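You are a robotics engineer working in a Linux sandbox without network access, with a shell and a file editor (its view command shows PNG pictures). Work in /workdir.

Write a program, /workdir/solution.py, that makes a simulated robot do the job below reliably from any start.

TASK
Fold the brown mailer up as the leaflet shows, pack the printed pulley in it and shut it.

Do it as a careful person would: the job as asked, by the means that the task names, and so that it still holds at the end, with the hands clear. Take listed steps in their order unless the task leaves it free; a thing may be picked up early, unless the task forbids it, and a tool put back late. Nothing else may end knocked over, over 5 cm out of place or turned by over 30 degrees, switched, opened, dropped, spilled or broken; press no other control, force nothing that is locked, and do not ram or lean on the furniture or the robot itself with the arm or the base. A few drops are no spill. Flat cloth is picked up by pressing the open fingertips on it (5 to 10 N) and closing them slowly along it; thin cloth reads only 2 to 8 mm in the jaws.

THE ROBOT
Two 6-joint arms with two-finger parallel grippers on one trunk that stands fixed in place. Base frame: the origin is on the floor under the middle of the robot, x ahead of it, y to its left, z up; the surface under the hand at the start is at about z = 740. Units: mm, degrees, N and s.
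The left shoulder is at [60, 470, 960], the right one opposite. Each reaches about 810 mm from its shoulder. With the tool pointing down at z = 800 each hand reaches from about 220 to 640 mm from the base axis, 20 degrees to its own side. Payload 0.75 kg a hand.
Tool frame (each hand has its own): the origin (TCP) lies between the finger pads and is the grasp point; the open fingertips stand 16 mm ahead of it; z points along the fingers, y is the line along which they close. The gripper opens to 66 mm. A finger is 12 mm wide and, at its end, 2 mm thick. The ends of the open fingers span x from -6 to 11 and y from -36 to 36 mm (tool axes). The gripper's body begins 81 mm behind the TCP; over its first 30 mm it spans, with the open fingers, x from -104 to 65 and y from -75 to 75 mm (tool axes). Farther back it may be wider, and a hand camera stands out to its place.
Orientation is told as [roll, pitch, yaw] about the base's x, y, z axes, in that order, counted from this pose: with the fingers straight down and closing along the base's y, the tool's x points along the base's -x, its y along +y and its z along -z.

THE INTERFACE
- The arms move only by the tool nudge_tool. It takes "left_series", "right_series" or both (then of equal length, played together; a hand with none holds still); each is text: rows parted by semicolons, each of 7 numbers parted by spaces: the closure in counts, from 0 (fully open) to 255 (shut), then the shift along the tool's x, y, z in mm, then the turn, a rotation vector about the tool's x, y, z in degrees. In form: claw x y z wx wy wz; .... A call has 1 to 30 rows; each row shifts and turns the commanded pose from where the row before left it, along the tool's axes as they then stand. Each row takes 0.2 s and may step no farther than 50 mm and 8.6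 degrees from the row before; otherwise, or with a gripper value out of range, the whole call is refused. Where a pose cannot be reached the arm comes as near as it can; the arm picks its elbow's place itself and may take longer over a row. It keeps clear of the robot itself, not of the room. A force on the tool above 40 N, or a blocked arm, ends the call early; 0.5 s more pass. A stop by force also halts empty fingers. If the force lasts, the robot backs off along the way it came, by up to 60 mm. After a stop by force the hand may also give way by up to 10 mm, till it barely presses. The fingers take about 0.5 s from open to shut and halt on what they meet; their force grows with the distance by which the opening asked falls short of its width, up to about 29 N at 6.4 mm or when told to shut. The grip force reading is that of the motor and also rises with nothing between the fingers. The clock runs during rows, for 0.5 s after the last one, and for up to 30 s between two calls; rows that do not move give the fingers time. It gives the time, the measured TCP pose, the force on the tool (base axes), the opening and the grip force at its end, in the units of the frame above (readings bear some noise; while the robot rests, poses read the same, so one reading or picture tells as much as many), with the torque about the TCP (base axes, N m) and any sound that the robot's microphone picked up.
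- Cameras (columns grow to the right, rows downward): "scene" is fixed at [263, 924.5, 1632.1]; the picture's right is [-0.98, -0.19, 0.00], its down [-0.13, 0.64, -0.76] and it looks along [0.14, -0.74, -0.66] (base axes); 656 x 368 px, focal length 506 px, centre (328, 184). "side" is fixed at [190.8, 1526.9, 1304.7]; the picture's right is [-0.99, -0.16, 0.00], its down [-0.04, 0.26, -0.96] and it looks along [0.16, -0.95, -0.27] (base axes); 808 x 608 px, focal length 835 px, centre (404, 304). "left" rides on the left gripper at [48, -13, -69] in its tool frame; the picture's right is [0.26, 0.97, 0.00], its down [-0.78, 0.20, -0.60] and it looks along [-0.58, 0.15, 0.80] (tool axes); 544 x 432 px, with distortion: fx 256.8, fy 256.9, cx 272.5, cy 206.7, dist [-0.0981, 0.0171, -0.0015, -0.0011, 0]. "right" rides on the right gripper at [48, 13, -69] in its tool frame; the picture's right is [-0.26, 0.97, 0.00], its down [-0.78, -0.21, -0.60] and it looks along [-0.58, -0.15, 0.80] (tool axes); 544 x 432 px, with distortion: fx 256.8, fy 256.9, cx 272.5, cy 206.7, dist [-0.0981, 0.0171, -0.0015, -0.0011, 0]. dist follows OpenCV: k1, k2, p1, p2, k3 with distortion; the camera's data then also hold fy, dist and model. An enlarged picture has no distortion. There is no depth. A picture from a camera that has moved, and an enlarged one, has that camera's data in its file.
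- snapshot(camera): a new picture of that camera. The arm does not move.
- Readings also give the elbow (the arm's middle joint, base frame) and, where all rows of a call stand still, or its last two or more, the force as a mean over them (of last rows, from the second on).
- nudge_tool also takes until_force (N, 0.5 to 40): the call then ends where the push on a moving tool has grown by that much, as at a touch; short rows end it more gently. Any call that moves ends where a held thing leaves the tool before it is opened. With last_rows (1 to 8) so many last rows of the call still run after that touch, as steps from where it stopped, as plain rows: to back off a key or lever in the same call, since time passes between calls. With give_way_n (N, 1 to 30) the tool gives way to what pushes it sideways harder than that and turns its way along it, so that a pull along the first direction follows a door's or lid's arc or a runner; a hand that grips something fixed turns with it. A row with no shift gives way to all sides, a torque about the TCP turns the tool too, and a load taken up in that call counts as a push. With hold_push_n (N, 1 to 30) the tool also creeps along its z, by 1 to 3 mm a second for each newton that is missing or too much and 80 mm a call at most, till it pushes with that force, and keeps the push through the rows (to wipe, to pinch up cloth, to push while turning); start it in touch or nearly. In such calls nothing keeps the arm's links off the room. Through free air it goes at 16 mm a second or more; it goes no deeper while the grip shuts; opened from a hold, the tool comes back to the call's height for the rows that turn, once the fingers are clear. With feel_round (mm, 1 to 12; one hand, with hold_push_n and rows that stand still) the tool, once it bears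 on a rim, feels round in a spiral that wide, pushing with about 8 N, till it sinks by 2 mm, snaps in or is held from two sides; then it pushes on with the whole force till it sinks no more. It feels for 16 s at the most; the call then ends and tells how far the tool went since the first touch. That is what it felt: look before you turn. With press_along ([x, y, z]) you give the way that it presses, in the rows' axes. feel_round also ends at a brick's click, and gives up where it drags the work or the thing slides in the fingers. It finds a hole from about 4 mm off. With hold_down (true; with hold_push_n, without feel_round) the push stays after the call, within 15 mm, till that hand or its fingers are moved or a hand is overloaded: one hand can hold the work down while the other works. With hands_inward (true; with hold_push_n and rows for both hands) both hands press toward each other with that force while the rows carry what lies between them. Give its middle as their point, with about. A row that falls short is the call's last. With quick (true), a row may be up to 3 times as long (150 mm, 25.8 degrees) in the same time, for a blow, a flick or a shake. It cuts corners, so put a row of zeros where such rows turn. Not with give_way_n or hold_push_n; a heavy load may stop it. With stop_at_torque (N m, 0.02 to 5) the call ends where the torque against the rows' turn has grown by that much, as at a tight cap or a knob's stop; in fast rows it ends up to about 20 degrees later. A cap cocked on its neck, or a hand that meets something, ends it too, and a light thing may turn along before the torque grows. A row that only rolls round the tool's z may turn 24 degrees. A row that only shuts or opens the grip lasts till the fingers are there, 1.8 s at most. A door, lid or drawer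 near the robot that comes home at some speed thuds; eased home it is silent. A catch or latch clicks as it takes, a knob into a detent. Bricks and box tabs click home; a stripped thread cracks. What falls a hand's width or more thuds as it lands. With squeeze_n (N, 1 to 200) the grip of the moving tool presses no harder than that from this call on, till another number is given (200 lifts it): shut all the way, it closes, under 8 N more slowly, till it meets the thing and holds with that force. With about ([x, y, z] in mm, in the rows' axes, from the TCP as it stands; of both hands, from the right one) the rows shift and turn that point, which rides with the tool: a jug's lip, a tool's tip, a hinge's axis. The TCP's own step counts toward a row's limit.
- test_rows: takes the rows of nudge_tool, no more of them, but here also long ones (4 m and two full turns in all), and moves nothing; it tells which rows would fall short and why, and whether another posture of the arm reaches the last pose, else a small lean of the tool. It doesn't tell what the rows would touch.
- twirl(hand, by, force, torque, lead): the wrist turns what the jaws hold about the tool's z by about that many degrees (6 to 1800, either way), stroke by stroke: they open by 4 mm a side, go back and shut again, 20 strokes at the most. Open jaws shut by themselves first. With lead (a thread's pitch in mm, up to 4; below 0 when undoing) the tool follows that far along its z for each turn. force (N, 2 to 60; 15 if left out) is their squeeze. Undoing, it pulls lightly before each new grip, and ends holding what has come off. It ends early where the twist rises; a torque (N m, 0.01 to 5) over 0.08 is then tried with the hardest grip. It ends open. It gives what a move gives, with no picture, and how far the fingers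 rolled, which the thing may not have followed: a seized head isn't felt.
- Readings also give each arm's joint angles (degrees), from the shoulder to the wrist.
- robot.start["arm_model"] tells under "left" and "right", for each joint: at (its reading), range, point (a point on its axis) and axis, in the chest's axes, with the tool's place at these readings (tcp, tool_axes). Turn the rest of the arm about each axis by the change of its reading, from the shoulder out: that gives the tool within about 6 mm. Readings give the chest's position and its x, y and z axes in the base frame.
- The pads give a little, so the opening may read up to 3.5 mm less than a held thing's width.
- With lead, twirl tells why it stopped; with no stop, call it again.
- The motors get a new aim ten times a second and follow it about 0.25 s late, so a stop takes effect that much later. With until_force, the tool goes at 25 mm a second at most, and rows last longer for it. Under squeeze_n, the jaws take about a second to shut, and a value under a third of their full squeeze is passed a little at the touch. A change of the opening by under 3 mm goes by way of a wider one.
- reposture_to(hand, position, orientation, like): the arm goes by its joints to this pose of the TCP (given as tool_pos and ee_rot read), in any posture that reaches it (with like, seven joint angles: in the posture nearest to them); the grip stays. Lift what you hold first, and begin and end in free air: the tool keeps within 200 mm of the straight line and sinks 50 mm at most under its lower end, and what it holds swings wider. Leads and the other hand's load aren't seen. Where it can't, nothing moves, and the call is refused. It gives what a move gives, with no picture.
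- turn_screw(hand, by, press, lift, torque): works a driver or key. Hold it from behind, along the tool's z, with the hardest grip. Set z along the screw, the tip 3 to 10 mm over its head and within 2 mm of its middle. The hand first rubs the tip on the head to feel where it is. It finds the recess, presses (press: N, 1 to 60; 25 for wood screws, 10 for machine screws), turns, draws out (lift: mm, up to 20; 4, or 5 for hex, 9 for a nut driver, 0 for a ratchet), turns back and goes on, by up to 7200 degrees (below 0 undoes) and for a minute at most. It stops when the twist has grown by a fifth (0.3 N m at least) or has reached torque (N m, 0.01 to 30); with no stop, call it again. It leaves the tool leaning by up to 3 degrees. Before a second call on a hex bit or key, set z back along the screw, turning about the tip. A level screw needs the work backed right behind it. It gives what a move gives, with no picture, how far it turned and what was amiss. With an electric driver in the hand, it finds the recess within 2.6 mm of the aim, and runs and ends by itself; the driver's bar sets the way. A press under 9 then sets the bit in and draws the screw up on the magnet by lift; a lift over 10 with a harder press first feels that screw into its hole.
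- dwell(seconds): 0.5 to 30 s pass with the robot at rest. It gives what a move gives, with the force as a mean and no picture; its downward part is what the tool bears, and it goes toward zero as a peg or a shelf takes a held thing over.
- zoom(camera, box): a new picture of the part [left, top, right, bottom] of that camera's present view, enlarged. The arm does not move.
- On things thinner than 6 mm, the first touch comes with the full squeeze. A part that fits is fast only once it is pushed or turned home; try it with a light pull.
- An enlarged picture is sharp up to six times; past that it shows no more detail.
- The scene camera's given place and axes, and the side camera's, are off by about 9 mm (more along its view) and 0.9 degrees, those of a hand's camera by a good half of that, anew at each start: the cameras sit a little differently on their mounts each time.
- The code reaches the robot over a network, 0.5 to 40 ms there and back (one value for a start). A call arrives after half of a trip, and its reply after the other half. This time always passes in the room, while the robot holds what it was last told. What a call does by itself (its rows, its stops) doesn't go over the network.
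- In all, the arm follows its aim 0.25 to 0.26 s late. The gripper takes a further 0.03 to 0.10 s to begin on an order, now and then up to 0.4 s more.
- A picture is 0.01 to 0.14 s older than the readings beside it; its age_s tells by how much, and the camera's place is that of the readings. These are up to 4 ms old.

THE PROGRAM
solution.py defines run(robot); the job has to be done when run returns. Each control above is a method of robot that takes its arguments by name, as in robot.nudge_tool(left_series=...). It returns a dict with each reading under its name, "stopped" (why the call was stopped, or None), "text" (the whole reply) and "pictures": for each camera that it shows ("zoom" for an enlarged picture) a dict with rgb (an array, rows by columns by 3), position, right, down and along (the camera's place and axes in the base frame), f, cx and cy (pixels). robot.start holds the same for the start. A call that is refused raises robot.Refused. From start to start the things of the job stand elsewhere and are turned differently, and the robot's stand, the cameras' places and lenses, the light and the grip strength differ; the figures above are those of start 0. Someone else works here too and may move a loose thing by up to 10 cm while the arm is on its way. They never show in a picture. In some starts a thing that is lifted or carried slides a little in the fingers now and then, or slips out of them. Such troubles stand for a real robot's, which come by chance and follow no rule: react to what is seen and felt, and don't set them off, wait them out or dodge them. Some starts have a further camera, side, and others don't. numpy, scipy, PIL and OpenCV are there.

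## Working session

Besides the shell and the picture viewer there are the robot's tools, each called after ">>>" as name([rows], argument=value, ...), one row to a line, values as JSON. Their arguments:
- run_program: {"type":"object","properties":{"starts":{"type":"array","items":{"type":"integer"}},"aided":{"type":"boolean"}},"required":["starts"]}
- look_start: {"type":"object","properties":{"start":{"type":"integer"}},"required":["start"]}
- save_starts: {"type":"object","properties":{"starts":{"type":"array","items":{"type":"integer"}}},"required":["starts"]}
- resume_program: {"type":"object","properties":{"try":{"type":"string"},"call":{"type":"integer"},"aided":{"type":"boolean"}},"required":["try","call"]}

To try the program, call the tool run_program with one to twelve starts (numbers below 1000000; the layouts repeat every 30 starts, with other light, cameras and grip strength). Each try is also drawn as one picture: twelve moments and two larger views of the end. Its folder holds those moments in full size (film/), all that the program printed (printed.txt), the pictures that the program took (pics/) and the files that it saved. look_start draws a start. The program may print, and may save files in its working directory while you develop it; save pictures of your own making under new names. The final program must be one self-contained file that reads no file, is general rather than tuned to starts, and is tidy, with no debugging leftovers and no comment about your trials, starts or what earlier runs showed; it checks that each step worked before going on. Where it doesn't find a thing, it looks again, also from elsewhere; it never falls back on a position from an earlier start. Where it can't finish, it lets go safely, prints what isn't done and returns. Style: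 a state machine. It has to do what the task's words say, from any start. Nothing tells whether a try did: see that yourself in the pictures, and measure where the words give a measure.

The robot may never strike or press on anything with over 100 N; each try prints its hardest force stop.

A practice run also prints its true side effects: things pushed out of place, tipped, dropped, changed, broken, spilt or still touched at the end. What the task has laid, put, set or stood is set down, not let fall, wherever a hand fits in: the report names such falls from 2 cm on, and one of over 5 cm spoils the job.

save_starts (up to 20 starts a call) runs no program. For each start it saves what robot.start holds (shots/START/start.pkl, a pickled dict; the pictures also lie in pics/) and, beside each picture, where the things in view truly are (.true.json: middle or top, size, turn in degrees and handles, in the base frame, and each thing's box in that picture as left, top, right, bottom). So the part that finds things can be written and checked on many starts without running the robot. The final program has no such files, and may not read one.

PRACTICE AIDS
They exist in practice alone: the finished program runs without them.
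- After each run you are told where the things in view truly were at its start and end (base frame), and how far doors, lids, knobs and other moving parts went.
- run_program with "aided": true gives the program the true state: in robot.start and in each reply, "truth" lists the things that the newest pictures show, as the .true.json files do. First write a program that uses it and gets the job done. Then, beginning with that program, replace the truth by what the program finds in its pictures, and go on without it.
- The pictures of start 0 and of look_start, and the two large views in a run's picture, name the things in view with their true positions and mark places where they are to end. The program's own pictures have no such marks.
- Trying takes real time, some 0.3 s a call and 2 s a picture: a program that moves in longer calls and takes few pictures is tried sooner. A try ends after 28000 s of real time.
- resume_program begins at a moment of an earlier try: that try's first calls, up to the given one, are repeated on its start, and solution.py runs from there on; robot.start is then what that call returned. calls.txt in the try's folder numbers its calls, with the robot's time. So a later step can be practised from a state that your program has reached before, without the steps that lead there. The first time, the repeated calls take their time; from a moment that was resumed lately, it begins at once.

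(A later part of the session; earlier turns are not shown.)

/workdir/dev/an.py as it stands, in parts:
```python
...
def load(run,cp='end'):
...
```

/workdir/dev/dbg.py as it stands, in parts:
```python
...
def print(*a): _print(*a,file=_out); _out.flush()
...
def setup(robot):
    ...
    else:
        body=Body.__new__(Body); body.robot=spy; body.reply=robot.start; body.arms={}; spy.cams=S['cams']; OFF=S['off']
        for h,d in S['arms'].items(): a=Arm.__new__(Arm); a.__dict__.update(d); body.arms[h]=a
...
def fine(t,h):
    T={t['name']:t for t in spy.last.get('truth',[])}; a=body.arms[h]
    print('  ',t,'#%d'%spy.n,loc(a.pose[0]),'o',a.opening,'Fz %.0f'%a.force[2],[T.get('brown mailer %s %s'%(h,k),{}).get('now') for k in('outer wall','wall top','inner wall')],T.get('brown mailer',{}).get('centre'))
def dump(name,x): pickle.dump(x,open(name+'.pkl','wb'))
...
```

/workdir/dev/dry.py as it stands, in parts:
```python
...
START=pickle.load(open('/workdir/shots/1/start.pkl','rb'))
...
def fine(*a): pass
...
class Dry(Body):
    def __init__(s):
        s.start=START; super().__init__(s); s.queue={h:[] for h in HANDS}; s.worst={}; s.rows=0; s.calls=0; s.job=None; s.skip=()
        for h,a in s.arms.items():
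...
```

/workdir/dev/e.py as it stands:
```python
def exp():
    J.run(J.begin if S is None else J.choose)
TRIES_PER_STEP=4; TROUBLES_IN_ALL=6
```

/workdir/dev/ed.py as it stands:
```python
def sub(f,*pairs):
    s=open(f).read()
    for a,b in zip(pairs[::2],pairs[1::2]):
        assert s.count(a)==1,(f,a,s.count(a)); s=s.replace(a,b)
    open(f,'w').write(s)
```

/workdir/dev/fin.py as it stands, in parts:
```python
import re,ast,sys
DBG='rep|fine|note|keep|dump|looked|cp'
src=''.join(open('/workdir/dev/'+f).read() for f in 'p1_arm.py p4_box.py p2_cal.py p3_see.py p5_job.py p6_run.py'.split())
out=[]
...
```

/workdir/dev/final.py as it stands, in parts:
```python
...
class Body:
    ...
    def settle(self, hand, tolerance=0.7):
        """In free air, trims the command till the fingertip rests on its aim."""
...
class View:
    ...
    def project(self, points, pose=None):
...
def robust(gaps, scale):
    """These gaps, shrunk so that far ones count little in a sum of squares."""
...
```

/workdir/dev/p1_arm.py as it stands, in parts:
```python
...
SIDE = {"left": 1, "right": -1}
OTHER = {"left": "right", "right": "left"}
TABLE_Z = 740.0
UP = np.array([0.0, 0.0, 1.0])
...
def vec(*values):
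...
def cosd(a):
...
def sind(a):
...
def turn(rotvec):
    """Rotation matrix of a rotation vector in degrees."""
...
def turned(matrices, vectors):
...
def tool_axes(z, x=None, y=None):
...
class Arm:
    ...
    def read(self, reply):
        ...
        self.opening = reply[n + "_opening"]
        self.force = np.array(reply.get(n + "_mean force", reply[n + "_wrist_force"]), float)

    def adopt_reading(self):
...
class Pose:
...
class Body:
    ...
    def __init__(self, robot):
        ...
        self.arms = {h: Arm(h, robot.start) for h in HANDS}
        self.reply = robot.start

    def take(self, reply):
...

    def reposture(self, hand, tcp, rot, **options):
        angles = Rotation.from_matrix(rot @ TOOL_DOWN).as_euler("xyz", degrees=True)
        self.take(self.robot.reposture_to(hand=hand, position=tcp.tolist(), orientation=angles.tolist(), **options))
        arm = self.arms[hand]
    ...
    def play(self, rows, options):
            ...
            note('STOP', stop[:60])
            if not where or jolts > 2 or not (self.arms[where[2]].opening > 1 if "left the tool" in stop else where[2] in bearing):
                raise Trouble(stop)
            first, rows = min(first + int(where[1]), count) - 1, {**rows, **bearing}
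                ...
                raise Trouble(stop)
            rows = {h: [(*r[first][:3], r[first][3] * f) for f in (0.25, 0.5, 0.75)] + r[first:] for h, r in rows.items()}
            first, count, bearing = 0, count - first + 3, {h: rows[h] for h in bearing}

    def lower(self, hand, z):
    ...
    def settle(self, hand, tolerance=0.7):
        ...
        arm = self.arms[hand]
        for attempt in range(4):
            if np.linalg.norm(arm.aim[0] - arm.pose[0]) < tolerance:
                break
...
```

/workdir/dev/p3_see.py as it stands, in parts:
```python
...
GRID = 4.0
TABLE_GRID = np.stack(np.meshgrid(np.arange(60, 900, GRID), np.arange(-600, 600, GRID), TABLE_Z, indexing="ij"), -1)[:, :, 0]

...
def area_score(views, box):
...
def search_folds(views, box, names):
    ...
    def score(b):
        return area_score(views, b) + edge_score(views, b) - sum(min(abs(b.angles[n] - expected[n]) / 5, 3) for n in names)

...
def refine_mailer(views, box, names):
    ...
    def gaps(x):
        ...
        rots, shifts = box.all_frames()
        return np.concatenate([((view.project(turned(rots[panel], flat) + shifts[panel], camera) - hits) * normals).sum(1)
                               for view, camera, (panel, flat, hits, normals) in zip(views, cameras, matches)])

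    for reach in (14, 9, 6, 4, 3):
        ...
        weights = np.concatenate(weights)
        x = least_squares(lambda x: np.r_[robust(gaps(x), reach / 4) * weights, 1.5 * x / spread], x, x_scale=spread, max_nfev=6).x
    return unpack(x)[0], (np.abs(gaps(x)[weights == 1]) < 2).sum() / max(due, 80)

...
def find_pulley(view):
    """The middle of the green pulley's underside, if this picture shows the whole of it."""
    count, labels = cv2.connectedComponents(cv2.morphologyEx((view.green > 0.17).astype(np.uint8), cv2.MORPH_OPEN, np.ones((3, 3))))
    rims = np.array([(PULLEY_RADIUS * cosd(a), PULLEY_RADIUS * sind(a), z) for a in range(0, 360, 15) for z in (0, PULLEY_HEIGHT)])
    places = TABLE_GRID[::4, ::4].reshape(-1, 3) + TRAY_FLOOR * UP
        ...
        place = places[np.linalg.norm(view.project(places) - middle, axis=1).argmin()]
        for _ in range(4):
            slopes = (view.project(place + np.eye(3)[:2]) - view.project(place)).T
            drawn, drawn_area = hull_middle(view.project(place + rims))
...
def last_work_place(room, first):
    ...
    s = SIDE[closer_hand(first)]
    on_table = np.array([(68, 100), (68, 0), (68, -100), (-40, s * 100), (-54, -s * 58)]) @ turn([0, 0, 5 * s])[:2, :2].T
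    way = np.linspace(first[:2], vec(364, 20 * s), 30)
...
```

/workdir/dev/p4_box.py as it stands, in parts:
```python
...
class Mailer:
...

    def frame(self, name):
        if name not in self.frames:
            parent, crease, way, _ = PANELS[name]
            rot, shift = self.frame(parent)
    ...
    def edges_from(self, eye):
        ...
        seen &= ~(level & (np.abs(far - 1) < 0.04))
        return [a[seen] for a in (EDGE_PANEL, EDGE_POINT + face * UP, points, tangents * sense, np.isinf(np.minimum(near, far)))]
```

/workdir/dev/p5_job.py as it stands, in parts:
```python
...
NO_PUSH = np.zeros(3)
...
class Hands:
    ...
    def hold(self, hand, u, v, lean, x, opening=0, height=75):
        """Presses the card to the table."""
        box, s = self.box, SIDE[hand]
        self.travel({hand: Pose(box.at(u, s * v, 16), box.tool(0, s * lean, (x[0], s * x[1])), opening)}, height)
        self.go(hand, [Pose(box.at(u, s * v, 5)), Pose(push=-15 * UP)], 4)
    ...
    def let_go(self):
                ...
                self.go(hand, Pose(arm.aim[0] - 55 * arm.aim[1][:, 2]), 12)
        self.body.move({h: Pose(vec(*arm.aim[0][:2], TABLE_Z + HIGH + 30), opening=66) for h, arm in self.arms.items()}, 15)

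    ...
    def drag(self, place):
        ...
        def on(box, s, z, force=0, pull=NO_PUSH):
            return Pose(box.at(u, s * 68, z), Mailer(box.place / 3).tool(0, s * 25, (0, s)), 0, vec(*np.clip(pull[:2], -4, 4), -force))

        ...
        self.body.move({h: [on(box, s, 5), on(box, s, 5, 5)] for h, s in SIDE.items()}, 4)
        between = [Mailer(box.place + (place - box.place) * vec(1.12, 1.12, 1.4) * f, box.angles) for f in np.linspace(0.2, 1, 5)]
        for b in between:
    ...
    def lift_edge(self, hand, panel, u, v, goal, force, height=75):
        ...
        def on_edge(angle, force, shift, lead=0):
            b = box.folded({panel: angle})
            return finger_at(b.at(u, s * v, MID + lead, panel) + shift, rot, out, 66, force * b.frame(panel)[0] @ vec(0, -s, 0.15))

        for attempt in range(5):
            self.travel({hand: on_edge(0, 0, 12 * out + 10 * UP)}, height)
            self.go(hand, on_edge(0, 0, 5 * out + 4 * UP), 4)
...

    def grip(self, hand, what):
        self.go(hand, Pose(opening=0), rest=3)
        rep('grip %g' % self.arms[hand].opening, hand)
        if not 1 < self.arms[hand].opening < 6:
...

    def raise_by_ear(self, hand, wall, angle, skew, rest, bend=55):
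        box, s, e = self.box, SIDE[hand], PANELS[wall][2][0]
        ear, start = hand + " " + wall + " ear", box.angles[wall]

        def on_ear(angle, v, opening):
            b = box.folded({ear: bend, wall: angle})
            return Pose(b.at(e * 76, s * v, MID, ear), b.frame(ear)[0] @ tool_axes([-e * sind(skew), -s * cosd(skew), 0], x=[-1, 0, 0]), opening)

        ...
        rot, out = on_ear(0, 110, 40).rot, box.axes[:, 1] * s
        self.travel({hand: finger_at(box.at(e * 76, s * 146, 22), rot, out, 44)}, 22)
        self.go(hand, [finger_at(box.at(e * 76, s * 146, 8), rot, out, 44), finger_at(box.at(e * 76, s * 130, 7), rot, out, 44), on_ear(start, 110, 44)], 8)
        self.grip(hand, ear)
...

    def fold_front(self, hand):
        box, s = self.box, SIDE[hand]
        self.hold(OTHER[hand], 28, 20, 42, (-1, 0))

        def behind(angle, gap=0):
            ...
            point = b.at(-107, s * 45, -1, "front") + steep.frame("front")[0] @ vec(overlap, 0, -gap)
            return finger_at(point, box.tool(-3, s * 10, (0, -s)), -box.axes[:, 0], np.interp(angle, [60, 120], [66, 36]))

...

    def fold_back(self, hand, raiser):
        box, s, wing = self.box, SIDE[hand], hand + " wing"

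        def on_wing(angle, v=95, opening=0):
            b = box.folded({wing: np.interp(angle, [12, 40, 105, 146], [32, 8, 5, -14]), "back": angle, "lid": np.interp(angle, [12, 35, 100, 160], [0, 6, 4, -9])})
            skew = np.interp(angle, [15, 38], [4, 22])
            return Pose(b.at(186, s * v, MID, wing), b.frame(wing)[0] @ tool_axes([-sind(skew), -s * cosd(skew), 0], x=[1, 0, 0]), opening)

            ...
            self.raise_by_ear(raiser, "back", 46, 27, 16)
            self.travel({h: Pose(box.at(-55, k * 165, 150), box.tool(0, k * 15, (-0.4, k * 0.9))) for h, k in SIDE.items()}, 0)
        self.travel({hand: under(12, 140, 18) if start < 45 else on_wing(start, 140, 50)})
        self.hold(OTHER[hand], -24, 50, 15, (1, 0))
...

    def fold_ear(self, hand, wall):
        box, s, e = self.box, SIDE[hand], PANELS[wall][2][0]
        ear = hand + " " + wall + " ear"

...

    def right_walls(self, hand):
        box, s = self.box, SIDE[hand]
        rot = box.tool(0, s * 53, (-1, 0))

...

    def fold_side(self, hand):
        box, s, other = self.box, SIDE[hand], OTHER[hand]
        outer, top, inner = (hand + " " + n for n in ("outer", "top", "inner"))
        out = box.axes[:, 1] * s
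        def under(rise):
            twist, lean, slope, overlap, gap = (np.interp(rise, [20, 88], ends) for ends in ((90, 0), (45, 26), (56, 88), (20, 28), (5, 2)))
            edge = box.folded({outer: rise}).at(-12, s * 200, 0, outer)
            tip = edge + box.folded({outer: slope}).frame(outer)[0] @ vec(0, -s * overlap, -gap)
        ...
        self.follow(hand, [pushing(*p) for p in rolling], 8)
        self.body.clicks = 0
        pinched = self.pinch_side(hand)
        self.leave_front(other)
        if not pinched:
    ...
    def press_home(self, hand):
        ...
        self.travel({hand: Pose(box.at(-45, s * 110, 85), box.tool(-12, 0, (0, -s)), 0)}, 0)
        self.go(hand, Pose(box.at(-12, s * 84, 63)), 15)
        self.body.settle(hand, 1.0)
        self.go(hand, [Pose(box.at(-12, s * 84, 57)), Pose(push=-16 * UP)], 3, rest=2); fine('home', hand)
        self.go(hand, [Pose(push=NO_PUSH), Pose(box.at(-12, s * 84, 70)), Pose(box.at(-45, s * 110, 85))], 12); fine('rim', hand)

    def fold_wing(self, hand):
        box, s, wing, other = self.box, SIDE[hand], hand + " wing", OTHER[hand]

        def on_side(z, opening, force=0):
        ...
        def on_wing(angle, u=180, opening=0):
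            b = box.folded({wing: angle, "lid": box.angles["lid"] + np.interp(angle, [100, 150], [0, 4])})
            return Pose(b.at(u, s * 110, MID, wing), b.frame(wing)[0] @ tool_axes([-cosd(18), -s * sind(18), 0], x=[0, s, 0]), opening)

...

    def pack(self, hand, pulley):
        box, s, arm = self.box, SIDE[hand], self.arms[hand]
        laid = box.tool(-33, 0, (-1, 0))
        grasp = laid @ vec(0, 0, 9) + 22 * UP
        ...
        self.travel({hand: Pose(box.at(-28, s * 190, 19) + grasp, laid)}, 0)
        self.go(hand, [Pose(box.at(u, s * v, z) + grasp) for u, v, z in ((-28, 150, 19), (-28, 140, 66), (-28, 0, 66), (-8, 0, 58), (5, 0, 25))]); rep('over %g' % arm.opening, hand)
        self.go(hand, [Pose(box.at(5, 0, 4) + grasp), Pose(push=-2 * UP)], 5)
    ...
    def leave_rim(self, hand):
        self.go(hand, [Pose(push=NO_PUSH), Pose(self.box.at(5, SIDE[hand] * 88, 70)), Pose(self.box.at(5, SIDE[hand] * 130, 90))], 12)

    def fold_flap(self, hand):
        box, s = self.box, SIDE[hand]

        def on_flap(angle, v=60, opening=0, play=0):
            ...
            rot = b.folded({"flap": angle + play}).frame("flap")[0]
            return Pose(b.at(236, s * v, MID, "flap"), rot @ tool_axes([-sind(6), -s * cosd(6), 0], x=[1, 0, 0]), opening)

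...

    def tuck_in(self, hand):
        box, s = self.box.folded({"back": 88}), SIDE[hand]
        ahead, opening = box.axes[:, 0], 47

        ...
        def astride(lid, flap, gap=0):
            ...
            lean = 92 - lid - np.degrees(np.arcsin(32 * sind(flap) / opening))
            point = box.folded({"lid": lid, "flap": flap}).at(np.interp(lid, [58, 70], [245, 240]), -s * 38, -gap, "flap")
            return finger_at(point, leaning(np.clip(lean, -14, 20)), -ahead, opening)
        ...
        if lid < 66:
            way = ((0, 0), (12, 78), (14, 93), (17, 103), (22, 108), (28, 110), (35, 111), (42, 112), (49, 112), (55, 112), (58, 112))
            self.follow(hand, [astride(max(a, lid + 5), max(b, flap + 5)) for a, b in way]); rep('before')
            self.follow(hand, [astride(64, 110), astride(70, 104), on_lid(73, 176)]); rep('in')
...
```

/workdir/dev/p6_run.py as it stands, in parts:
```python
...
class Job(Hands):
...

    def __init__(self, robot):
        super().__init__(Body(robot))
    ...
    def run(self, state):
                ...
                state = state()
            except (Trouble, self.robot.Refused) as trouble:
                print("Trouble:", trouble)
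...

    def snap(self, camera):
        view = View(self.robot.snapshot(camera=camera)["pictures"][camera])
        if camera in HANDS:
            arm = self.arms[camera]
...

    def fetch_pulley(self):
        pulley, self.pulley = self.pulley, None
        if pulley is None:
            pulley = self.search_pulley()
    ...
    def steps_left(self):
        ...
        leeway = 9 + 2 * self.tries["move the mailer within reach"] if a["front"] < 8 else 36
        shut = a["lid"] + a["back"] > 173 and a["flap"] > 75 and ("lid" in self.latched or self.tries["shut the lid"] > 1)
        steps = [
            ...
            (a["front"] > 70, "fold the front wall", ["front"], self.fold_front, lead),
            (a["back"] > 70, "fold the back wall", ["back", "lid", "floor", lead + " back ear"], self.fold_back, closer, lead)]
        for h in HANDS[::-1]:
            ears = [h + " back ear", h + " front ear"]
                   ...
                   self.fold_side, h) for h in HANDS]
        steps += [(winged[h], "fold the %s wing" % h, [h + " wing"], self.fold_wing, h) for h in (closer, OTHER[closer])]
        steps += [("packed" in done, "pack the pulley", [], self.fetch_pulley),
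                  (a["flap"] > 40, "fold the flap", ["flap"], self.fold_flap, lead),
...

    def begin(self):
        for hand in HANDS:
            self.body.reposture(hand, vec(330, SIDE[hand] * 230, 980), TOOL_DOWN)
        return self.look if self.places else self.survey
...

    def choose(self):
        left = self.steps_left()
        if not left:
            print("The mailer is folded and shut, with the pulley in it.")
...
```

```bash
cd /workdir/dev; cat > /tmp/tidy.py <<'EOF'
import sys; sys.path.insert(0,'/workdir/dev')
from ed import sub
sub('p1_arm.py',
'import re\nfrom collections',
'''"""Folds the roll-end mailer as its leaflet shows, packs the pulley in it and shuts it.

The job is a state machine (class Job):

    begin -> survey -> plan -> choose -> act -> look -> choose -> ... -> end
    trouble in any state -> recover -> begin        too many troubles -> give_up

choose picks the first step that the pictures do not show as done, so a step that failed is done again.
Units are mm, degrees and N.
"""

import re
from collections''',
'''        self.force = np.array(reply.get(n + "_mean force", reply[n + "_wrist_force"]), float)\n''','',
'''            if not where or jolts > 2 or not (self.arms[where[2]].opening > 1 if "left the tool" in stop else where[2] in bearing):
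''','''            harmless = where and (self.arms[where[2]].opening > 1 if "left the tool" in stop else where[2] in bearing)
            if not harmless or jolts > 2:
''',
'''            rows = {h: [(*r[first][:3], r[first][3] * f) for f in (0.25, 0.5, 0.75)] + r[first:] for h, r in rows.items()}
''','''            rows = {h: [(*r[first][:3], r[first][3] * f) for f in (0.25, 0.5, 0.75)] + r[first:]
                    for h, r in rows.items()}
''',
'        for attempt in range(4):\n            if np.linalg.norm(arm.aim','        for _ in range(4):\n            if np.linalg.norm(arm.aim',
'''    clicks = 0

    def __init__(self, robot):''','''    def __init__(self, robot):''',
'''        self.reply = robot.start
''','''        self.reply, self.clicks = robot.start, 0
''',
'''    def reposture(self, hand, tcp, rot, **options):
''','''    def reposture(self, hand, tcp, rot, **options):
        """Takes a hand by its joints to this pose, as the robot itself reads it."""
''')
sub('p4_box.py',
'''        return [a[seen] for a in (EDGE_PANEL, EDGE_POINT + face * UP, points, tangents * sense, np.isinf(np.minimum(near, far)))]''',
'''        outline = np.isinf(np.minimum(near, far))
        return [a[seen] for a in (EDGE_PANEL, EDGE_POINT + face * UP, points, tangents * sense, outline)]''',
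'''    def frame(self, name):
''','''    def frame(self, name):
        """The turn and shift that take this panel from the flat blank to where it is now."""
''')
sub('p3_see.py',
'''TABLE_GRID = np.stack(np.meshgrid(np.arange(60, 900, GRID), np.arange(-600, 600, GRID), TABLE_Z, indexing="ij"), -1)[:, :, 0]''',
'''TABLE_GRID = np.array([[(x, y, TABLE_Z) for y in np.arange(-600, 600, GRID)] for x in np.arange(60, 900, GRID)])''',
'''        return area_score(views, b) + edge_score(views, b) - sum(min(abs(b.angles[n] - expected[n]) / 5, 3) for n in names)''',
'''        surprise = sum(min(abs(b.angles[n] - expected[n]) / 5, 3) for n in names)
        return area_score(views, b) + edge_score(views, b) - surprise''',
'''        return np.concatenate([((view.project(turned(rots[panel], flat) + shifts[panel], camera) - hits) * normals).sum(1)
                               for view, camera,''',
'''        return np.concatenate([
            ((view.project(turned(rots[panel], flat) + shifts[panel], camera) - hits) * normals).sum(1)
            for view, camera,''',
'''        x = least_squares(lambda x: np.r_[robust(gaps(x), reach / 4) * weights, 1.5 * x / spread], x, x_scale=spread, max_nfev=6).x''',
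'''        x = least_squares(lambda x: np.r_[robust(gaps(x), reach / 4) * weights, 1.5 * x / spread],
                          x, x_scale=spread, max_nfev=6).x''',
'''    count, labels = cv2.connectedComponents(cv2.morphologyEx((view.green > 0.17).astype(np.uint8), cv2.MORPH_OPEN, np.ones((3, 3))))
    rims = np.array([(PULLEY_RADIUS * cosd(a), PULLEY_RADIUS * sind(a), z) for a in range(0, 360, 15) for z in (0, PULLEY_HEIGHT)])''',
'''    green = cv2.morphologyEx((view.green > 0.17).astype(np.uint8), cv2.MORPH_OPEN, np.ones((3, 3)))
    count, labels = cv2.connectedComponents(green)
    rims = np.array([(PULLEY_RADIUS * cosd(a), PULLEY_RADIUS * sind(a), z)
                     for a in range(0, 360, 15) for z in (0, PULLEY_HEIGHT)])''',
'''    on_table = np.array([(68, 100), (68, 0), (68, -100), (-40, s * 100), (-54, -s * 58)]) @ turn([0, 0, 5 * s])[:2, :2].T''',
'''    axes = turn([0, 0, 5 * s])[:2, :2].T
    on_table = np.array([(68, 100), (68, 0), (68, -100), (-40, s * 100), (-54, -s * 58)]) @ axes''')
sub('p5_job.py',
'''        self.body.move({h: Pose(vec(*arm.aim[0][:2], TABLE_Z + HIGH + 30), opening=66) for h, arm in self.arms.items()}, 15)''',
'''        clear = TABLE_Z + HIGH + 30
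        self.body.move({h: Pose(vec(*arm.aim[0][:2], clear), opening=66) for h, arm in self.arms.items()}, 15)''',
'''            return Pose(box.at(u, s * 68, z), Mailer(box.place / 3).tool(0, s * 25, (0, s)), 0, vec(*np.clip(pull[:2], -4, 4), -force))''',
'''            rot = Mailer(box.place / 3).tool(0, s * 25, (0, s))
            return Pose(box.at(u, s * 68, z), rot, 0, vec(*np.clip(pull[:2], -4, 4), -force))''',
'''        between = [Mailer(box.place + (place - box.place) * vec(1.12, 1.12, 1.4) * f, box.angles) for f in np.linspace(0.2, 1, 5)]''',
'''        with_creep = (place - box.place) * vec(1.12, 1.12, 1.4)
        between = [Mailer(box.place + with_creep * f, box.angles) for f in np.linspace(0.2, 1, 5)]''',
'''            return finger_at(b.at(u, s * v, MID + lead, panel) + shift, rot, out, 66, force * b.frame(panel)[0] @ vec(0, -s, 0.15))

        for attempt in range(5):''',
'''            push = force * b.frame(panel)[0] @ vec(0, -s, 0.15)
            return finger_at(b.at(u, s * v, MID + lead, panel) + shift, rot, out, 66, push)

        for _ in range(5):''',
'''    def grip(self, hand, what):
''','''    def grip(self, hand, what):
        """Shuts the fingers and checks that card is between them."""
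''',
'''bend=55):
''','''bend=55):
        """Takes a flat wall by its ear and bends it to this angle, so that it rests a little raised."""
''',
'''            return Pose(b.at(e * 76, s * v, MID, ear), b.frame(ear)[0] @ tool_axes([-e * sind(skew), -s * cosd(skew), 0], x=[-1, 0, 0]), opening)''',
'''            across = tool_axes([-e * sind(skew), -s * cosd(skew), 0], x=[-1, 0, 0])
            return Pose(b.at(e * 76, s * v, MID, ear), b.frame(ear)[0] @ across, opening)''',
'''        self.travel({hand: finger_at(box.at(e * 76, s * 146, 22), rot, out, 44)}, 22)
        self.go(hand, [finger_at(box.at(e * 76, s * 146, 8), rot, out, 44), finger_at(box.at(e * 76, s * 130, 7), rot, out, 44), on_ear(start, 110, 44)], 8)''',
'''        beside, *under = (finger_at(box.at(e * 76, s * v, z), rot, out, 44) for v, z in ((146, 22), (146, 8), (130, 7)))
        self.travel({hand: beside}, 22)
        self.go(hand, under + [on_ear(start, 110, 44)], 8)''',
'''    def fold_front(self, hand):
''','''    def fold_front(self, hand):
        """Pushes the raised front wall far past upright and holds it there, as it springs back."""
''',
'''            return finger_at(point, box.tool(-3, s * 10, (0, -s)), -box.axes[:, 0], np.interp(angle, [60, 120], [66, 36]))''',
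'''            opening = np.interp(angle, [60, 120], [66, 36])
            return finger_at(point, box.tool(-3, s * 10, (0, -s)), -box.axes[:, 0], opening)''',
'''    def fold_back(self, hand, raiser):
''','''    def fold_back(self, hand, raiser):
        """Swings the back wall and lid up by a wing, far past upright, and holds them there."""
''',
'''            b = box.folded({wing: np.interp(angle, [12, 40, 105, 146], [32, 8, 5, -14]), "back": angle, "lid": np.interp(angle, [12, 35, 100, 160], [0, 6, 4, -9])})''',
'''            b = box.folded({"back": angle, "lid": np.interp(angle, [12, 35, 100, 160], [0, 6, 4, -9]),
                            wing: np.interp(angle, [12, 40, 105, 146], [32, 8, 5, -14])})''',
'''            return Pose(b.at(186, s * v, MID, wing), b.frame(wing)[0] @ tool_axes([-sind(skew), -s * cosd(skew), 0], x=[1, 0, 0]), opening)''',
'''            across = tool_axes([-sind(skew), -s * cosd(skew), 0], x=[1, 0, 0])
            return Pose(b.at(186, s * v, MID, wing), b.frame(wing)[0] @ across, opening)''',
'''box.tool(0, k * 15, (-0.4, k * 0.9))) for h, k in SIDE.items()}, 0)''',
'''box.tool(0, k * 15, (-0.4, k * 0.9)))
                         for h, k in SIDE.items()}, 0)''',
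'''    def fold_ear(self, hand, wall):
''','''    def fold_ear(self, hand, wall):
        """Pushes an ear of this upright wall inward, far enough for it to stay."""
''',
'''    def right_walls(self, hand):
''','''    def right_walls(self, hand):
        """Pushes the front and back walls upright again."""
''',
'''    def fold_side(self, hand):
''','''    def fold_side(self, hand):
        """Gets under a side wall while the other hand tilts the mailer, and rolls it over the ears."""
''',
'''(np.interp(rise, [20, 88], ends) for ends in ((90, 0), (45, 26), (56, 88), (20, 28), (5, 2)))''',
'''(np.interp(rise, [20, 88], ends)
                                                for ends in ((90, 0), (45, 26), (56, 88), (20, 28), (5, 2)))''',
'''        for attempt in range(5):
            self.go(hand, Pose(box.at(u, s * 84, 5)''','''        for _ in range(5):
            self.go(hand, Pose(box.at(u, s * 84, 5)''',
'''    def fold_wing(self, hand):
''','''    def fold_wing(self, hand):
        """Bends a wing of the upright lid inward while the other hand holds the far side wall."""
''',
'''            return Pose(b.at(u, s * 110, MID, wing), b.frame(wing)[0] @ tool_axes([-cosd(18), -s * sind(18), 0], x=[0, s, 0]), opening)''',
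'''            across = tool_axes([-cosd(18), -s * sind(18), 0], x=[0, s, 0])
            return Pose(b.at(u, s * 110, MID, wing), b.frame(wing)[0] @ across, opening)''',
'''    def pack(self, hand, pulley):
''','''    def pack(self, hand, pulley):
        """Takes the pulley, carries it low over the table and sets it down on the mailer's floor."""
''',
'''        self.go(hand, [Pose(box.at(u, s * v, z) + grasp) for u, v, z in ((-28, 150, 19), (-28, 140, 66), (-28, 0, 66), (-8, 0, 58), (5, 0, 25))])''',
'''        over_wall = ((-28, 150, 19), (-28, 140, 66), (-28, 0, 66), (-8, 0, 58), (5, 0, 25))
        self.go(hand, [Pose(box.at(u, s * v, z) + grasp) for u, v, z in over_wall])''',
'''        self.go(hand, [Pose(push=NO_PUSH), Pose(self.box.at(5, SIDE[hand] * 88, 70)), Pose(self.box.at(5, SIDE[hand] * 130, 90))], 12)''',
'''        box, s = self.box, SIDE[hand]
        self.go(hand, [Pose(push=NO_PUSH), Pose(box.at(5, s * 88, 70)), Pose(box.at(5, s * 130, 90))], 12)''',
'''    def fold_flap(self, hand):
''','''    def fold_flap(self, hand):
        """Bends the tuck flap of the upright lid forward."""
''',
'''            return Pose(b.at(236, s * v, MID, "flap"), rot @ tool_axes([-sind(6), -s * cosd(6), 0], x=[1, 0, 0]), opening)''',
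'''            across = tool_axes([-sind(6), -s * cosd(6), 0], x=[1, 0, 0])
            return Pose(b.at(236, s * v, MID, "flap"), rot @ across, opening)''',
'''    def tuck_in(self, hand):
''','''    def tuck_in(self, hand):
        """Swings the lid down with its flap bent in behind the front wall, and presses it shut."""
''',
'''            point = box.folded({"lid": lid, "flap": flap}).at(np.interp(lid, [58, 70], [245, 240]), -s * 38, -gap, "flap")''',
'''            u = np.interp(lid, [58, 70], [245, 240])
            point = box.folded({"lid": lid, "flap": flap}).at(u, -s * 38, -gap, "flap")''',
'''(22, 108), (28, 110), (35, 111),''','''(22, 108), (28, 110),
                   (35, 111),''')
sub('p6_run.py',
'''        shut = a["lid"] + a["back"] > 173 and a["flap"] > 75 and ("lid" in self.latched or self.tries["shut the lid"] > 1)''',
'''        pressed = "lid" in self.latched or self.tries["shut the lid"] > 1
        shut = a["lid"] + a["back"] > 173 and a["flap"] > 75 and pressed''',
'''lead + " back ear"], self.fold_back, closer, lead)]''','''lead + " back ear"],
             self.fold_back, closer, lead)]''',
'''self.fold_wing, h) for h in (closer, OTHER[closer])]''','''self.fold_wing, h)
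                  for h in (closer, OTHER[closer])]''',
'''    def snap(self, camera):
''','''    def snap(self, camera):
        """A new view; that of a hand camera has the place where the camera really is."""
''',
'''    def fetch_pulley(self):
''','''    def fetch_pulley(self):
        """Closes in on the pulley, looking again on the way, and packs it."""
''',
'''    def begin(self):
''','''    def begin(self):
        """Brings both hands high over the table."""
''',
'''    def choose(self):
''','''    def choose(self):
        """Picks the first step that is not done, or ends the job."""
''')
sub('dbg.py',"a.force[2]","spy.last[h+'_wrist_force'][2]","body=Body.__new__(Body);","body=Body.__new__(Body); body.clicks=0;")
sub('dry.py',"s.start=START; super()","s.start=START; super()")
EOF
python3 /tmp/tidy.py && python3 fin.py
cat > replay.py <<'EOF'
import pickle,sys,time
run,st=sys.argv[2],sys.argv[3]
log=pickle.load(open('/workdir/runs/%s/log.pkl'%run,'rb'))
class R:
    class Refused(Exception): pass
    start=pickle.load(open('/workdir/shots/%s/start.pkl'%st,'rb')); i=0; t=time.process_time(); worst=[]
    def __getattr__(s,name):
        def f(**k):
            n,nm,kk,r=log[R.i]; R.i+=1; R.worst.append((round(time.process_time()-R.t,1),n)); R.t=time.process_time()
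            if nm!=name or kk!=k: print('DIFF at',n,nm,name,str(kk)[:200],str(k)[:200]); sys.exit()
            return r
        return f
g={}; exec(open(sys.argv[1]).read(),g); g['run'](R()); print('same',R.i,len(log),sorted(R.worst)[-5:])
EOF
```

```text
unused top set()
unused attrs set()
unused methods set()
1625 lines
```

>>> save_starts(starts=[63,97])

```text
shots/63: start.pkl, pics/000_scene.true.json, pics/000_right.true.json, pics/000_left.true.json, pics/000_side.true.json
shots/97: start.pkl, pics/000_scene.true.json, pics/000_right.true.json, pics/000_left.true.json, pics/000_side.true.json
```

```bash
cd /workdir/dev; (time python3 replay.py final.py 058_start63 63) 2>&1 | tail -6 & (python3 replay.py final.py 058_start97 97) 2>&1 | tail -6; wait
```

```text
DIFF at 17 nudge_tool nudge_tool {'left_series': '0 0.000 0.000 0.000 0.000 0.000 -0.000; 0 0.000 0.000 0.000 0.000 0.000 -0.000; 0 -5.640 9.113 -12.791 -0.572 -8.127 -1.595; 0 -4.157 5.388 0.188 0.346 -7.137 -1.461; 0 -3.782 5.299 1 {'left_series': '0 0.000 0.000 0.000 0.000 0.000 -0.000; 0 0.000 0.000 0.000 0.000 0.000 -0.000; 0 -5.640 9.113 -12.791 -0.572 -8.127 -1.595; 0 -4.157 5.388 0.188 0.346 -7.137 -1.461; 0 -3.782 5.299 1

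real	0m7.718s
user	0m7.423s
sys	0m0.135s
DIFF at 20 nudge_tool nudge_tool {'left_series': '0 0.000 0.000 0.000 0.000 -0.000 -0.000; 0 0.000 0.000 0.000 0.000 -0.000 -0.000; 0 -10.305 9.959 -4.508 -1.426 0.329 -4.825; 0 0.297 4.205 -0.224 -0.639 1.661 -4.646; 0 -1.870 4.414  {'left_series': '0 0.000 0.000 0.000 0.000 -0.000 -0.000; 0 0.000 0.000 0.000 0.000 -0.000 -0.000; 0 -10.305 9.959 -4.508 -1.426 0.329 -4.825; 0 0.297 4.205 -0.224 -0.639 1.661 -4.646; 0 -1.870 4.414 
```

```bash
cd /workdir/dev; cat > replay.py <<'EOF'
import pickle,sys,time,re,numpy as np
run,st=sys.argv[2],sys.argv[3]
log=pickle.load(open('/workdir/runs/%s/log.pkl'%run,'rb'))
num=lambda k: np.array(re.findall(r'-?\d+\.?\d*(?:e-?\d+)?',str(k)),float)
class R:
    class Refused(Exception): pass
    start=pickle.load(open('/workdir/shots/%s/start.pkl'%st,'rb')); i=0; t=time.process_time(); worst=[]; d=0
    def __getattr__(s,name):
        def f(**k):
            n,nm,kk,r=log[R.i]; R.i+=1; R.worst.append((round(time.process_time()-R.t,1),n)); R.t=time.process_time()
            a,b=num(k),num(kk)
            if nm!=name or len(a)!=len(b): print('DIFF at',n,nm,name,len(a),len(b),R.d); sys.exit()
            R.d=max(R.d,abs(a-b).max(initial=0))
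            return r
        return f
g={}; exec(open(sys.argv[1]).read(),g); g['run'](R()); print('same',R.i,len(log),R.d,sorted(R.worst)[-5:])
EOF
(time python3 replay.py final.py 058_start63 63) 2>&1 | tail -6 & (python3 replay.py final.py 058_start97 97) 2>&1 | tail -6; wait
```

```text
DIFF at 76 nudge_tool nudge_tool 98 84 0.0010000000000012221

real	0m23.708s
user	0m22.944s
sys	0m0.309s
Trouble: the right front ear is not in the grip
DIFF at 150 nudge_tool nudge_tool 84 98 0.0010000000000012221
```

```bash
cd /workdir/dev; sed -i 's/if nm!=name or len(a)!=len(b): print(.DIFF at.,n,nm,name,len(a),len(b),R.d); sys.exit()/if nm!=name: print("DIFF at",n,nm,name); sys.exit()\n            if len(a)!=len(b): print("len",n,len(a),len(b)); return r/' replay.py
(time python3 replay.py final.py 058_start63 63) 2>&1 | tail -12 & (python3 replay.py final.py 058_start97 97) 2>&1 | tail -12; wait
```

```text
len 76 98 84
len 232 28 35
len 300 28 35
The mailer is folded and shut, with the pulley in it.
same 480 482 0.008000000000000895 [(7.8, 350), (8.0, 435), (10.0, 180), (13.4, 292), (15.5, 149)]

real	2m4.346s
user	2m3.439s
sys	0m0.294s
Trouble: the right front ear is not in the grip
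len 150 84 98
len 158 14 28
The mailer is folded and shut, with the pulley in it.
same 543 545 2.5970000000000004 [(7.4, 370), (9.4, 433), (10.5, 263), (15.3, 232), (15.6, 416)]
```

```bash
cd /workdir/dev; cat > /tmp/t2.py <<'EOF'
import sys; sys.path.insert(0,'/workdir/dev')
from ed import sub
sub('p5_job.py',
'''        self.go(hand, Pose(box.at(-12, s * 84, 63)), 15)
        self.body.settle(hand, 1.0)
        self.go(hand, [Pose(box.at(-12, s * 84, 57)), Pose(push=-16 * UP)], 3, rest=2); fine('home', hand)
        self.go(hand, [Pose(push=NO_PUSH), Pose(box.at(-12, s * 84, 70)), Pose(box.at(-45, s * 110, 85))], 12); fine('rim', hand)
''','''        for v in (84, 82):
            self.go(hand, Pose(box.at(-12, s * v, 63)), 15)
            self.body.settle(hand, 1.0)
            self.go(hand, [Pose(box.at(-12, s * v, 57)), Pose(push=-16 * UP)], 3, rest=2); fine('home', hand)
            self.go(hand, [Pose(push=NO_PUSH), Pose(box.at(-12, s * v, 70))], 12)
        self.go(hand, Pose(box.at(-45, s * 110, 85)), 12); fine('rim', hand)
''')
sub('p6_run.py','except (Trouble, self.robot.Refused) as trouble:','except (Trouble, ValueError, self.robot.Refused) as trouble:')
EOF
python3 /tmp/t2.py && python3 fin.py && sh x.sh e.py; mkdir -p old/v59; cp p?_*.py old/v59; python3 -c "
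print([n%30 for n in (1020,50011,302,734409,4240,888881,123433,9014,60018,777019)])"
```

```text
unused top set()
unused attrs set()
unused methods set()
1627 lines
[0, 1, 2, 9, 10, 11, 13, 14, 18, 19]
```

>>> run_program(starts=[1020,50011,302,734409,4240,888881,123433,9014,60018,777019])

```text
start 1020: the program ran to its end; ended at 121 s after 87 calls; force stops 0; side effects: none; picture: runs/060_start1020/film.png
truly, at the start (base frame, mm): brown mailer middle [392.0, -29.0, 741.0], turned -110.0 degrees; printed pulley middle [548.0, 286.0, 756.0], turned 83.0 degrees; brown mailer inside top [396.0, -30.0, 743.0], turned -110.0 degrees; brown mailer right outer wall middle [352.0, -137.0, 741.0], turned to -0.0 degrees (shut 90.0, open 0.0); brown mailer right back ear middle [428.0, -158.0, 741.0], turned to 0.0 degrees (shut 90.0, open 0.0); brown mailer right wall top middle [342.0, -165.0, 741.0], turned to 0.0 degrees (shut 90.0, open 0.0); brown mailer back wall middle [468.0, -57.0, 741.0], turned to -0.0 degrees (shut 90.0, open 0.0); brown mailer right inner wall middle [331.0, -192.0, 741.0], turned to 0.0 degrees (shut 90.0, open 0.0); brown mailer right front ear middle [280.0, -103.0, 741.0], turned to -0.0 degrees (shut 90.0, open 0.0); brown mailer right lid wing middle [509.0, -175.0, 741.0], turned to 0.0 degrees (shut 90.0, open 0.0); brown mailer front wall middle [317.0, -1.0, 741.0], turned to 0.0 degrees (shut 90.0, open 0.0); brown mailer lid middle [541.0, -84.0, 741.0], turned to -0.0 degrees (shut 90.0, open 0.0); brown mailer left back ear middle [504.0, 45.0, 741.0], turned to 0.0 degrees (shut 90.0, open 0.0); brown mailer left outer wall middle [432.0, 79.0, 741.0], turned to -0.0 degrees (shut 90.0, open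 0.0); brown mailer tuck flap middle [612.0, -110.0, 741.0], turned to -0.0 degrees (shut 90.0, open 0.0); brown mailer left lid wing middle [576.0, 6.0, 741.0], turned to 0.0 degrees (shut 90.0, open 0.0)
truly, at the end (base frame, mm): brown mailer middle [371.0, -24.0, 742.0], turned -100.0 degrees; printed pulley middle [548.0, 286.0, 756.0], turned 83.0 degrees; brown mailer inside top [375.0, -25.0, 743.0], turned -100.0 degrees; brown mailer left front ear middle [312.0, 97.0, 742.0], turned to 0.0 degrees (shut 90.0, open 0.0); brown mailer right inner wall middle [339.0, -196.0, 742.0], turned to -0.0 degrees (shut 90.0, open 0.0); brown mailer right wall top middle [344.0, -167.0, 742.0], turned to -0.0 degrees (shut 90.0, open 0.0); brown mailer right front ear middle [273.0, -117.0, 742.0], turned to 0.0 degrees (shut 90.0, open 0.0); brown mailer left wall top middle [397.0, 118.0, 742.0], turned to -0.0 degrees (shut 90.0, open 0.0); brown mailer right outer wall middle [350.0, -138.0, 742.0], turned to 0.1 degrees (shut 90.0, open 0.0); brown mailer left inner wall middle [402.0, 147.0, 742.0], turned to -0.0 degrees (shut 90.0, open 0.0); brown mailer left outer wall middle [391.0, 89.0, 742.0], turned to 0.0 degrees (shut 90.0, open 0.0); brown mailer right back ear middle [429.0, -145.0, 742.0], turned to 0.0 degrees (shut 90.0, open 0.0); brown mailer front wall middle [292.0, -10.0, 742.0], turned to 0.1 degrees (shut 90.0, open 0.0); brown mailer left back ear middle [468.0, 68.0, 742.0], turned to 0.0 degrees (shut 90.0, open 0.0); brown mailer back wall middle [450.0, -39.0, 741.0], turned to 0.0 degrees (shut 90.0, open 0.0); brown mailer right lid wing middle [511.0, -148.0, 742.0], turned to 0.0 degrees (shut 90.0, open 0.0)
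truly, parts that move: brown mailer right outer wall turns from 90 (shut) to 0 (open) degrees: -0 at the start, -0 to 0.2 on the way, 0.1 at the end; brown mailer right back ear turns from 90 (shut) to 0 (open) degrees: 0 at the start, 0 to 0 on the way, 0 at the end; brown mailer right wall top turns from 90 (shut) to 0 (open) degrees: 0 at the start, 0 to 0 on the way, -0 at the end; brown mailer back wall turns from 90 (shut) to 0 (open) degrees: -0 at the start, -0 to -0 on the way, 0 at the end; brown mailer right inner wall turns from 90 (shut) to 0 (open) degrees: 0 at the start, 0 to 0 on the way, -0 at the end; brown mailer right front ear turns from 90 (shut) to 0 (open) degrees: -0 at the start, -0 to -0 on the way, 0 at the end; brown mailer right lid wing turns from 90 (shut) to 0 (open) degrees: 0 at the start, 0 to 0 on the way, 0 at the end; brown mailer front wall turns from 90 (shut) to 0 (open) degrees: 0 at the start, 0 to 0.1 on the way, 0.1 at the end

start 50011: the program ran to its end; ended at 1118 s after 544 calls; force stops 2, the hardest at 48 N; side effects: none; picture: runs/060_start50011/film.png
truly, at the start (base frame, mm): brown mailer middle [393.0, 18.0, 741.0], turned -96.0 degrees; printed pulley middle [562.0, 301.0, 756.0], turned 72.0 degrees; brown mailer inside top [397.0, 17.0, 743.0], turned -96.0 degrees; brown mailer left inner wall middle [410.0, 191.0, 741.0], turned to 0.0 degrees (shut 90.0, open 0.0); order tray middle [562.0, 301.0, 745.0], turned 72.0 degrees; brown mailer left wall top middle [407.0, 162.0, 741.0], turned to 0.0 degrees (shut 90.0, open 0.0); brown mailer left outer wall middle [404.0, 132.0, 741.0], turned to -0.0 degrees (shut 90.0, open 0.0); brown mailer left front ear middle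 [325.0, 133.0, 741.0], turned to -0.0 degrees (shut 90.0, open 0.0); brown mailer left back ear middle [482.0, 118.0, 741.0], turned to 0.0 degrees (shut 90.0, open 0.0); brown mailer right front ear middle [304.0, -83.0, 741.0], turned to -0.0 degrees (shut 90.0, open 0.0); brown mailer front wall middle [313.0, 25.0, 741.0], turned to 0.0 degrees (shut 90.0, open 0.0); brown mailer right outer wall middle [382.0, -97.0, 741.0], turned to -0.0 degrees (shut 90.0, open 0.0); brown mailer right wall top middle [379.0, -127.0, 741.0], turned to 0.0 degrees (shut 90.0, open 0.0); brown mailer left lid wing middle [562.0, 98.0, 741.0], turned to 0.0 degrees (shut 90.0, open 0.0); brown mailer right inner wall middle [376.0, -156.0, 741.0], turned to 0.0 degrees (shut 90.0, open 0.0); brown mailer right back ear middle [461.0, -98.0, 741.0], turned to 0.0 degrees (shut 90.0, open 0.0)
truly, at the end (base frame, mm): brown mailer middle [339.0, -53.0, 741.0], turned -82.0 degrees; printed pulley middle [328.0, -58.0, 755.0], turned 8.0 degrees; brown mailer inside top [343.0, -52.0, 743.0], turned -82.0 degrees; brown mailer tuck flap middle [324.0, -55.0, 883.0], turned to 77.9 degrees (shut 90.0, open 0.0); brown mailer right lid wing middle [361.0, -127.0, 834.0], turned to 91.0 degrees (shut 90.0, open 0.0); brown mailer left lid wing middle [341.0, 24.0, 835.0], turned to 93.2 degrees (shut 90.0, open 0.0); brown mailer lid middle [369.0, -48.0, 842.0], turned to 24.2 degrees (shut 90.0, open 0.0); brown mailer right wall top middle [350.0, -137.0, 794.0], turned to 93.9 degrees (shut 90.0, open 0.0); brown mailer left wall top middle [327.0, 32.0, 795.0], turned to 87.9 degrees (shut 90.0, open 0.0); brown mailer right front ear middle [321.0, -141.0, 766.0], turned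 to 89.5 degrees (shut 90.0, open 0.0); brown mailer right outer wall middle [351.0, -140.0, 768.0], turned to 89.5 degrees (shut 90.0, open 0.0); brown mailer right inner wall middle [350.0, -133.0, 768.0], turned to 85.3 degrees (shut 90.0, open 0.0); brown mailer right back ear middle [380.0, -133.0, 766.0], turned to 89.5 degrees (shut 90.0, open 0.0); brown mailer left outer wall middle [327.0, 35.0, 768.0], turned to 89.5 degrees (shut 90.0, open 0.0); brown mailer left inner wall middle [328.0, 28.0, 769.0], turned to 91.3 degrees (shut 90.0, open 0.0); brown mailer left back ear middle [357.0, 36.0, 766.0], turned to 89.5 degrees (shut 90.0, open 0.0)
truly, parts that move: brown mailer left inner wall turns from 90 (shut) to 0 (open) degrees: 0 at the start, 0 to 110.1 on the way, 91.3 at the end; brown mailer left wall top turns from 90 (shut) to 0 (open) degrees: 0 at the start, -1 to 98 on the way, 87.9 at the end; brown mailer left outer wall turns from 90 (shut) to 0 (open) degrees: -0 at the start, -2 to 90.5 on the way, 89.5 at the end; brown mailer left front ear turns from 90 (shut) to 0 (open) degrees: -0 at the start, -21.3 to 147.3 on the way, 89.5 at the end; brown mailer left back ear turns from 90 (shut) to 0 (open) degrees: 0 at the start, -27.8 to 145.6 on the way, 89.5 at the end; brown mailer right front ear turns from 90 (shut) to 0 (open) degrees: -0 at the start, -19.9 to 147.4 on the way, 89.5 at the end; brown mailer front wall turns from 90 (shut) to 0 (open) degrees: 0 at the start, 0 to 143.3 on the way, 91.2 at the end; brown mailer right outer wall turns from 90 (shut) to 0 (open) degrees: -0 at the start, -0.1 to 90.5 on the way, 89.5 at the end

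start 302: the program ran to its end; ended at 956 s after 473 calls; force stops 0; side effects: none; picture: runs/060_start302/film.png
truly, at the start (base frame, mm): brown mailer middle [368.0, 38.0, 741.0], turned -101.0 degrees; printed pulley middle [513.0, 294.0, 756.0], turned -5.0 degrees; brown mailer inside top [371.0, 38.0, 743.0], turned -101.0 degrees; brown mailer left inner wall middle [401.0, 209.0, 741.0], turned to 0.0 degrees (shut 90.0, open 0.0); brown mailer right front ear middle [269.0, -53.0, 741.0], turned to -0.0 degrees (shut 90.0, open 0.0); brown mailer right outer wall middle [346.0, -75.0, 741.0], turned to -0.0 degrees (shut 90.0, open 0.0); brown mailer right wall top middle [340.0, -104.0, 741.0], turned to 0.0 degrees (shut 90.0, open 0.0); brown mailer left wall top middle [395.0, 181.0, 741.0], turned to 0.0 degrees (shut 90.0, open 0.0); brown mailer right inner wall middle [335.0, -133.0, 741.0], turned to 0.0 degrees (shut 90.0, open 0.0); brown mailer left front ear middle [310.0, 160.0, 741.0], turned to -0.0 degrees (shut 90.0, open 0.0); brown mailer left outer wall middle [389.0, 151.0, 741.0], turned to -0.0 degrees (shut 90.0, open 0.0); brown mailer front wall middle [289.0, 53.0, 741.0], turned to 0.0 degrees (shut 90.0, open 0.0); order tray middle [513.0, 294.0, 745.0], turned -5.0 degrees; brown mailer right back ear middle [425.0, -83.0, 741.0], turned to 0.0 degrees (shut 90.0, open 0.0); brown mailer left back ear middle [466.0, 130.0, 741.0], turned to 0.0 degrees (shut 90.0, open 0.0); brown mailer back wall middle [447.0, 23.0, 741.0], turned to -0.0 degrees (shut 90.0, open 0.0)
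truly, at the end (base frame, mm): brown mailer middle [366.0, -13.0, 741.0], turned -95.0 degrees; printed pulley middle [370.0, -14.0, 755.0], turned -93.0 degrees; brown mailer inside top [370.0, -13.0, 743.0], turned -95.0 degrees; brown mailer left wall top middle [374.0, 72.0, 795.0], turned to 86.2 degrees (shut 90.0, open 0.0); brown mailer right wall top middle [358.0, -98.0, 794.0], turned to 93.1 degrees (shut 90.0, open 0.0); brown mailer left front ear middle [343.0, 75.0, 767.0], turned to 89.5 degrees (shut 90.0, open 0.0); brown mailer right front ear middle [328.0, -95.0, 767.0], turned to 89.5 degrees (shut 90.0, open 0.0); brown mailer left lid wing middle [373.0, 63.0, 773.0], turned to 92.6 degrees (shut 90.0, open 0.0); brown mailer left outer wall middle [374.0, 76.0, 768.0], turned to 89.5 degrees (shut 90.0, open 0.0); brown mailer left inner wall middle [373.0, 68.0, 769.0], turned to 93.0 degrees (shut 90.0, open 0.0); brown mailer right outer wall middle [358.0, -101.0, 768.0], turned to 89.5 degrees (shut 90.0, open 0.0); brown mailer right lid wing middle [359.0, -89.0, 773.0], turned to 90.9 degrees (shut 90.0, open 0.0); brown mailer right inner wall middle [359.0, -94.0, 768.0], turned to 86.1 degrees (shut 90.0, open 0.0); brown mailer left back ear middle [403.0, 69.0, 766.0], turned to 89.5 degrees (shut 90.0, open 0.0); brown mailer right back ear middle [388.0, -100.0, 766.0], turned to 89.5 degrees (shut 90.0, open 0.0); brown mailer lid middle [366.0, -13.0, 792.0], turned to 91.1 degrees (shut 90.0, open 0.0)
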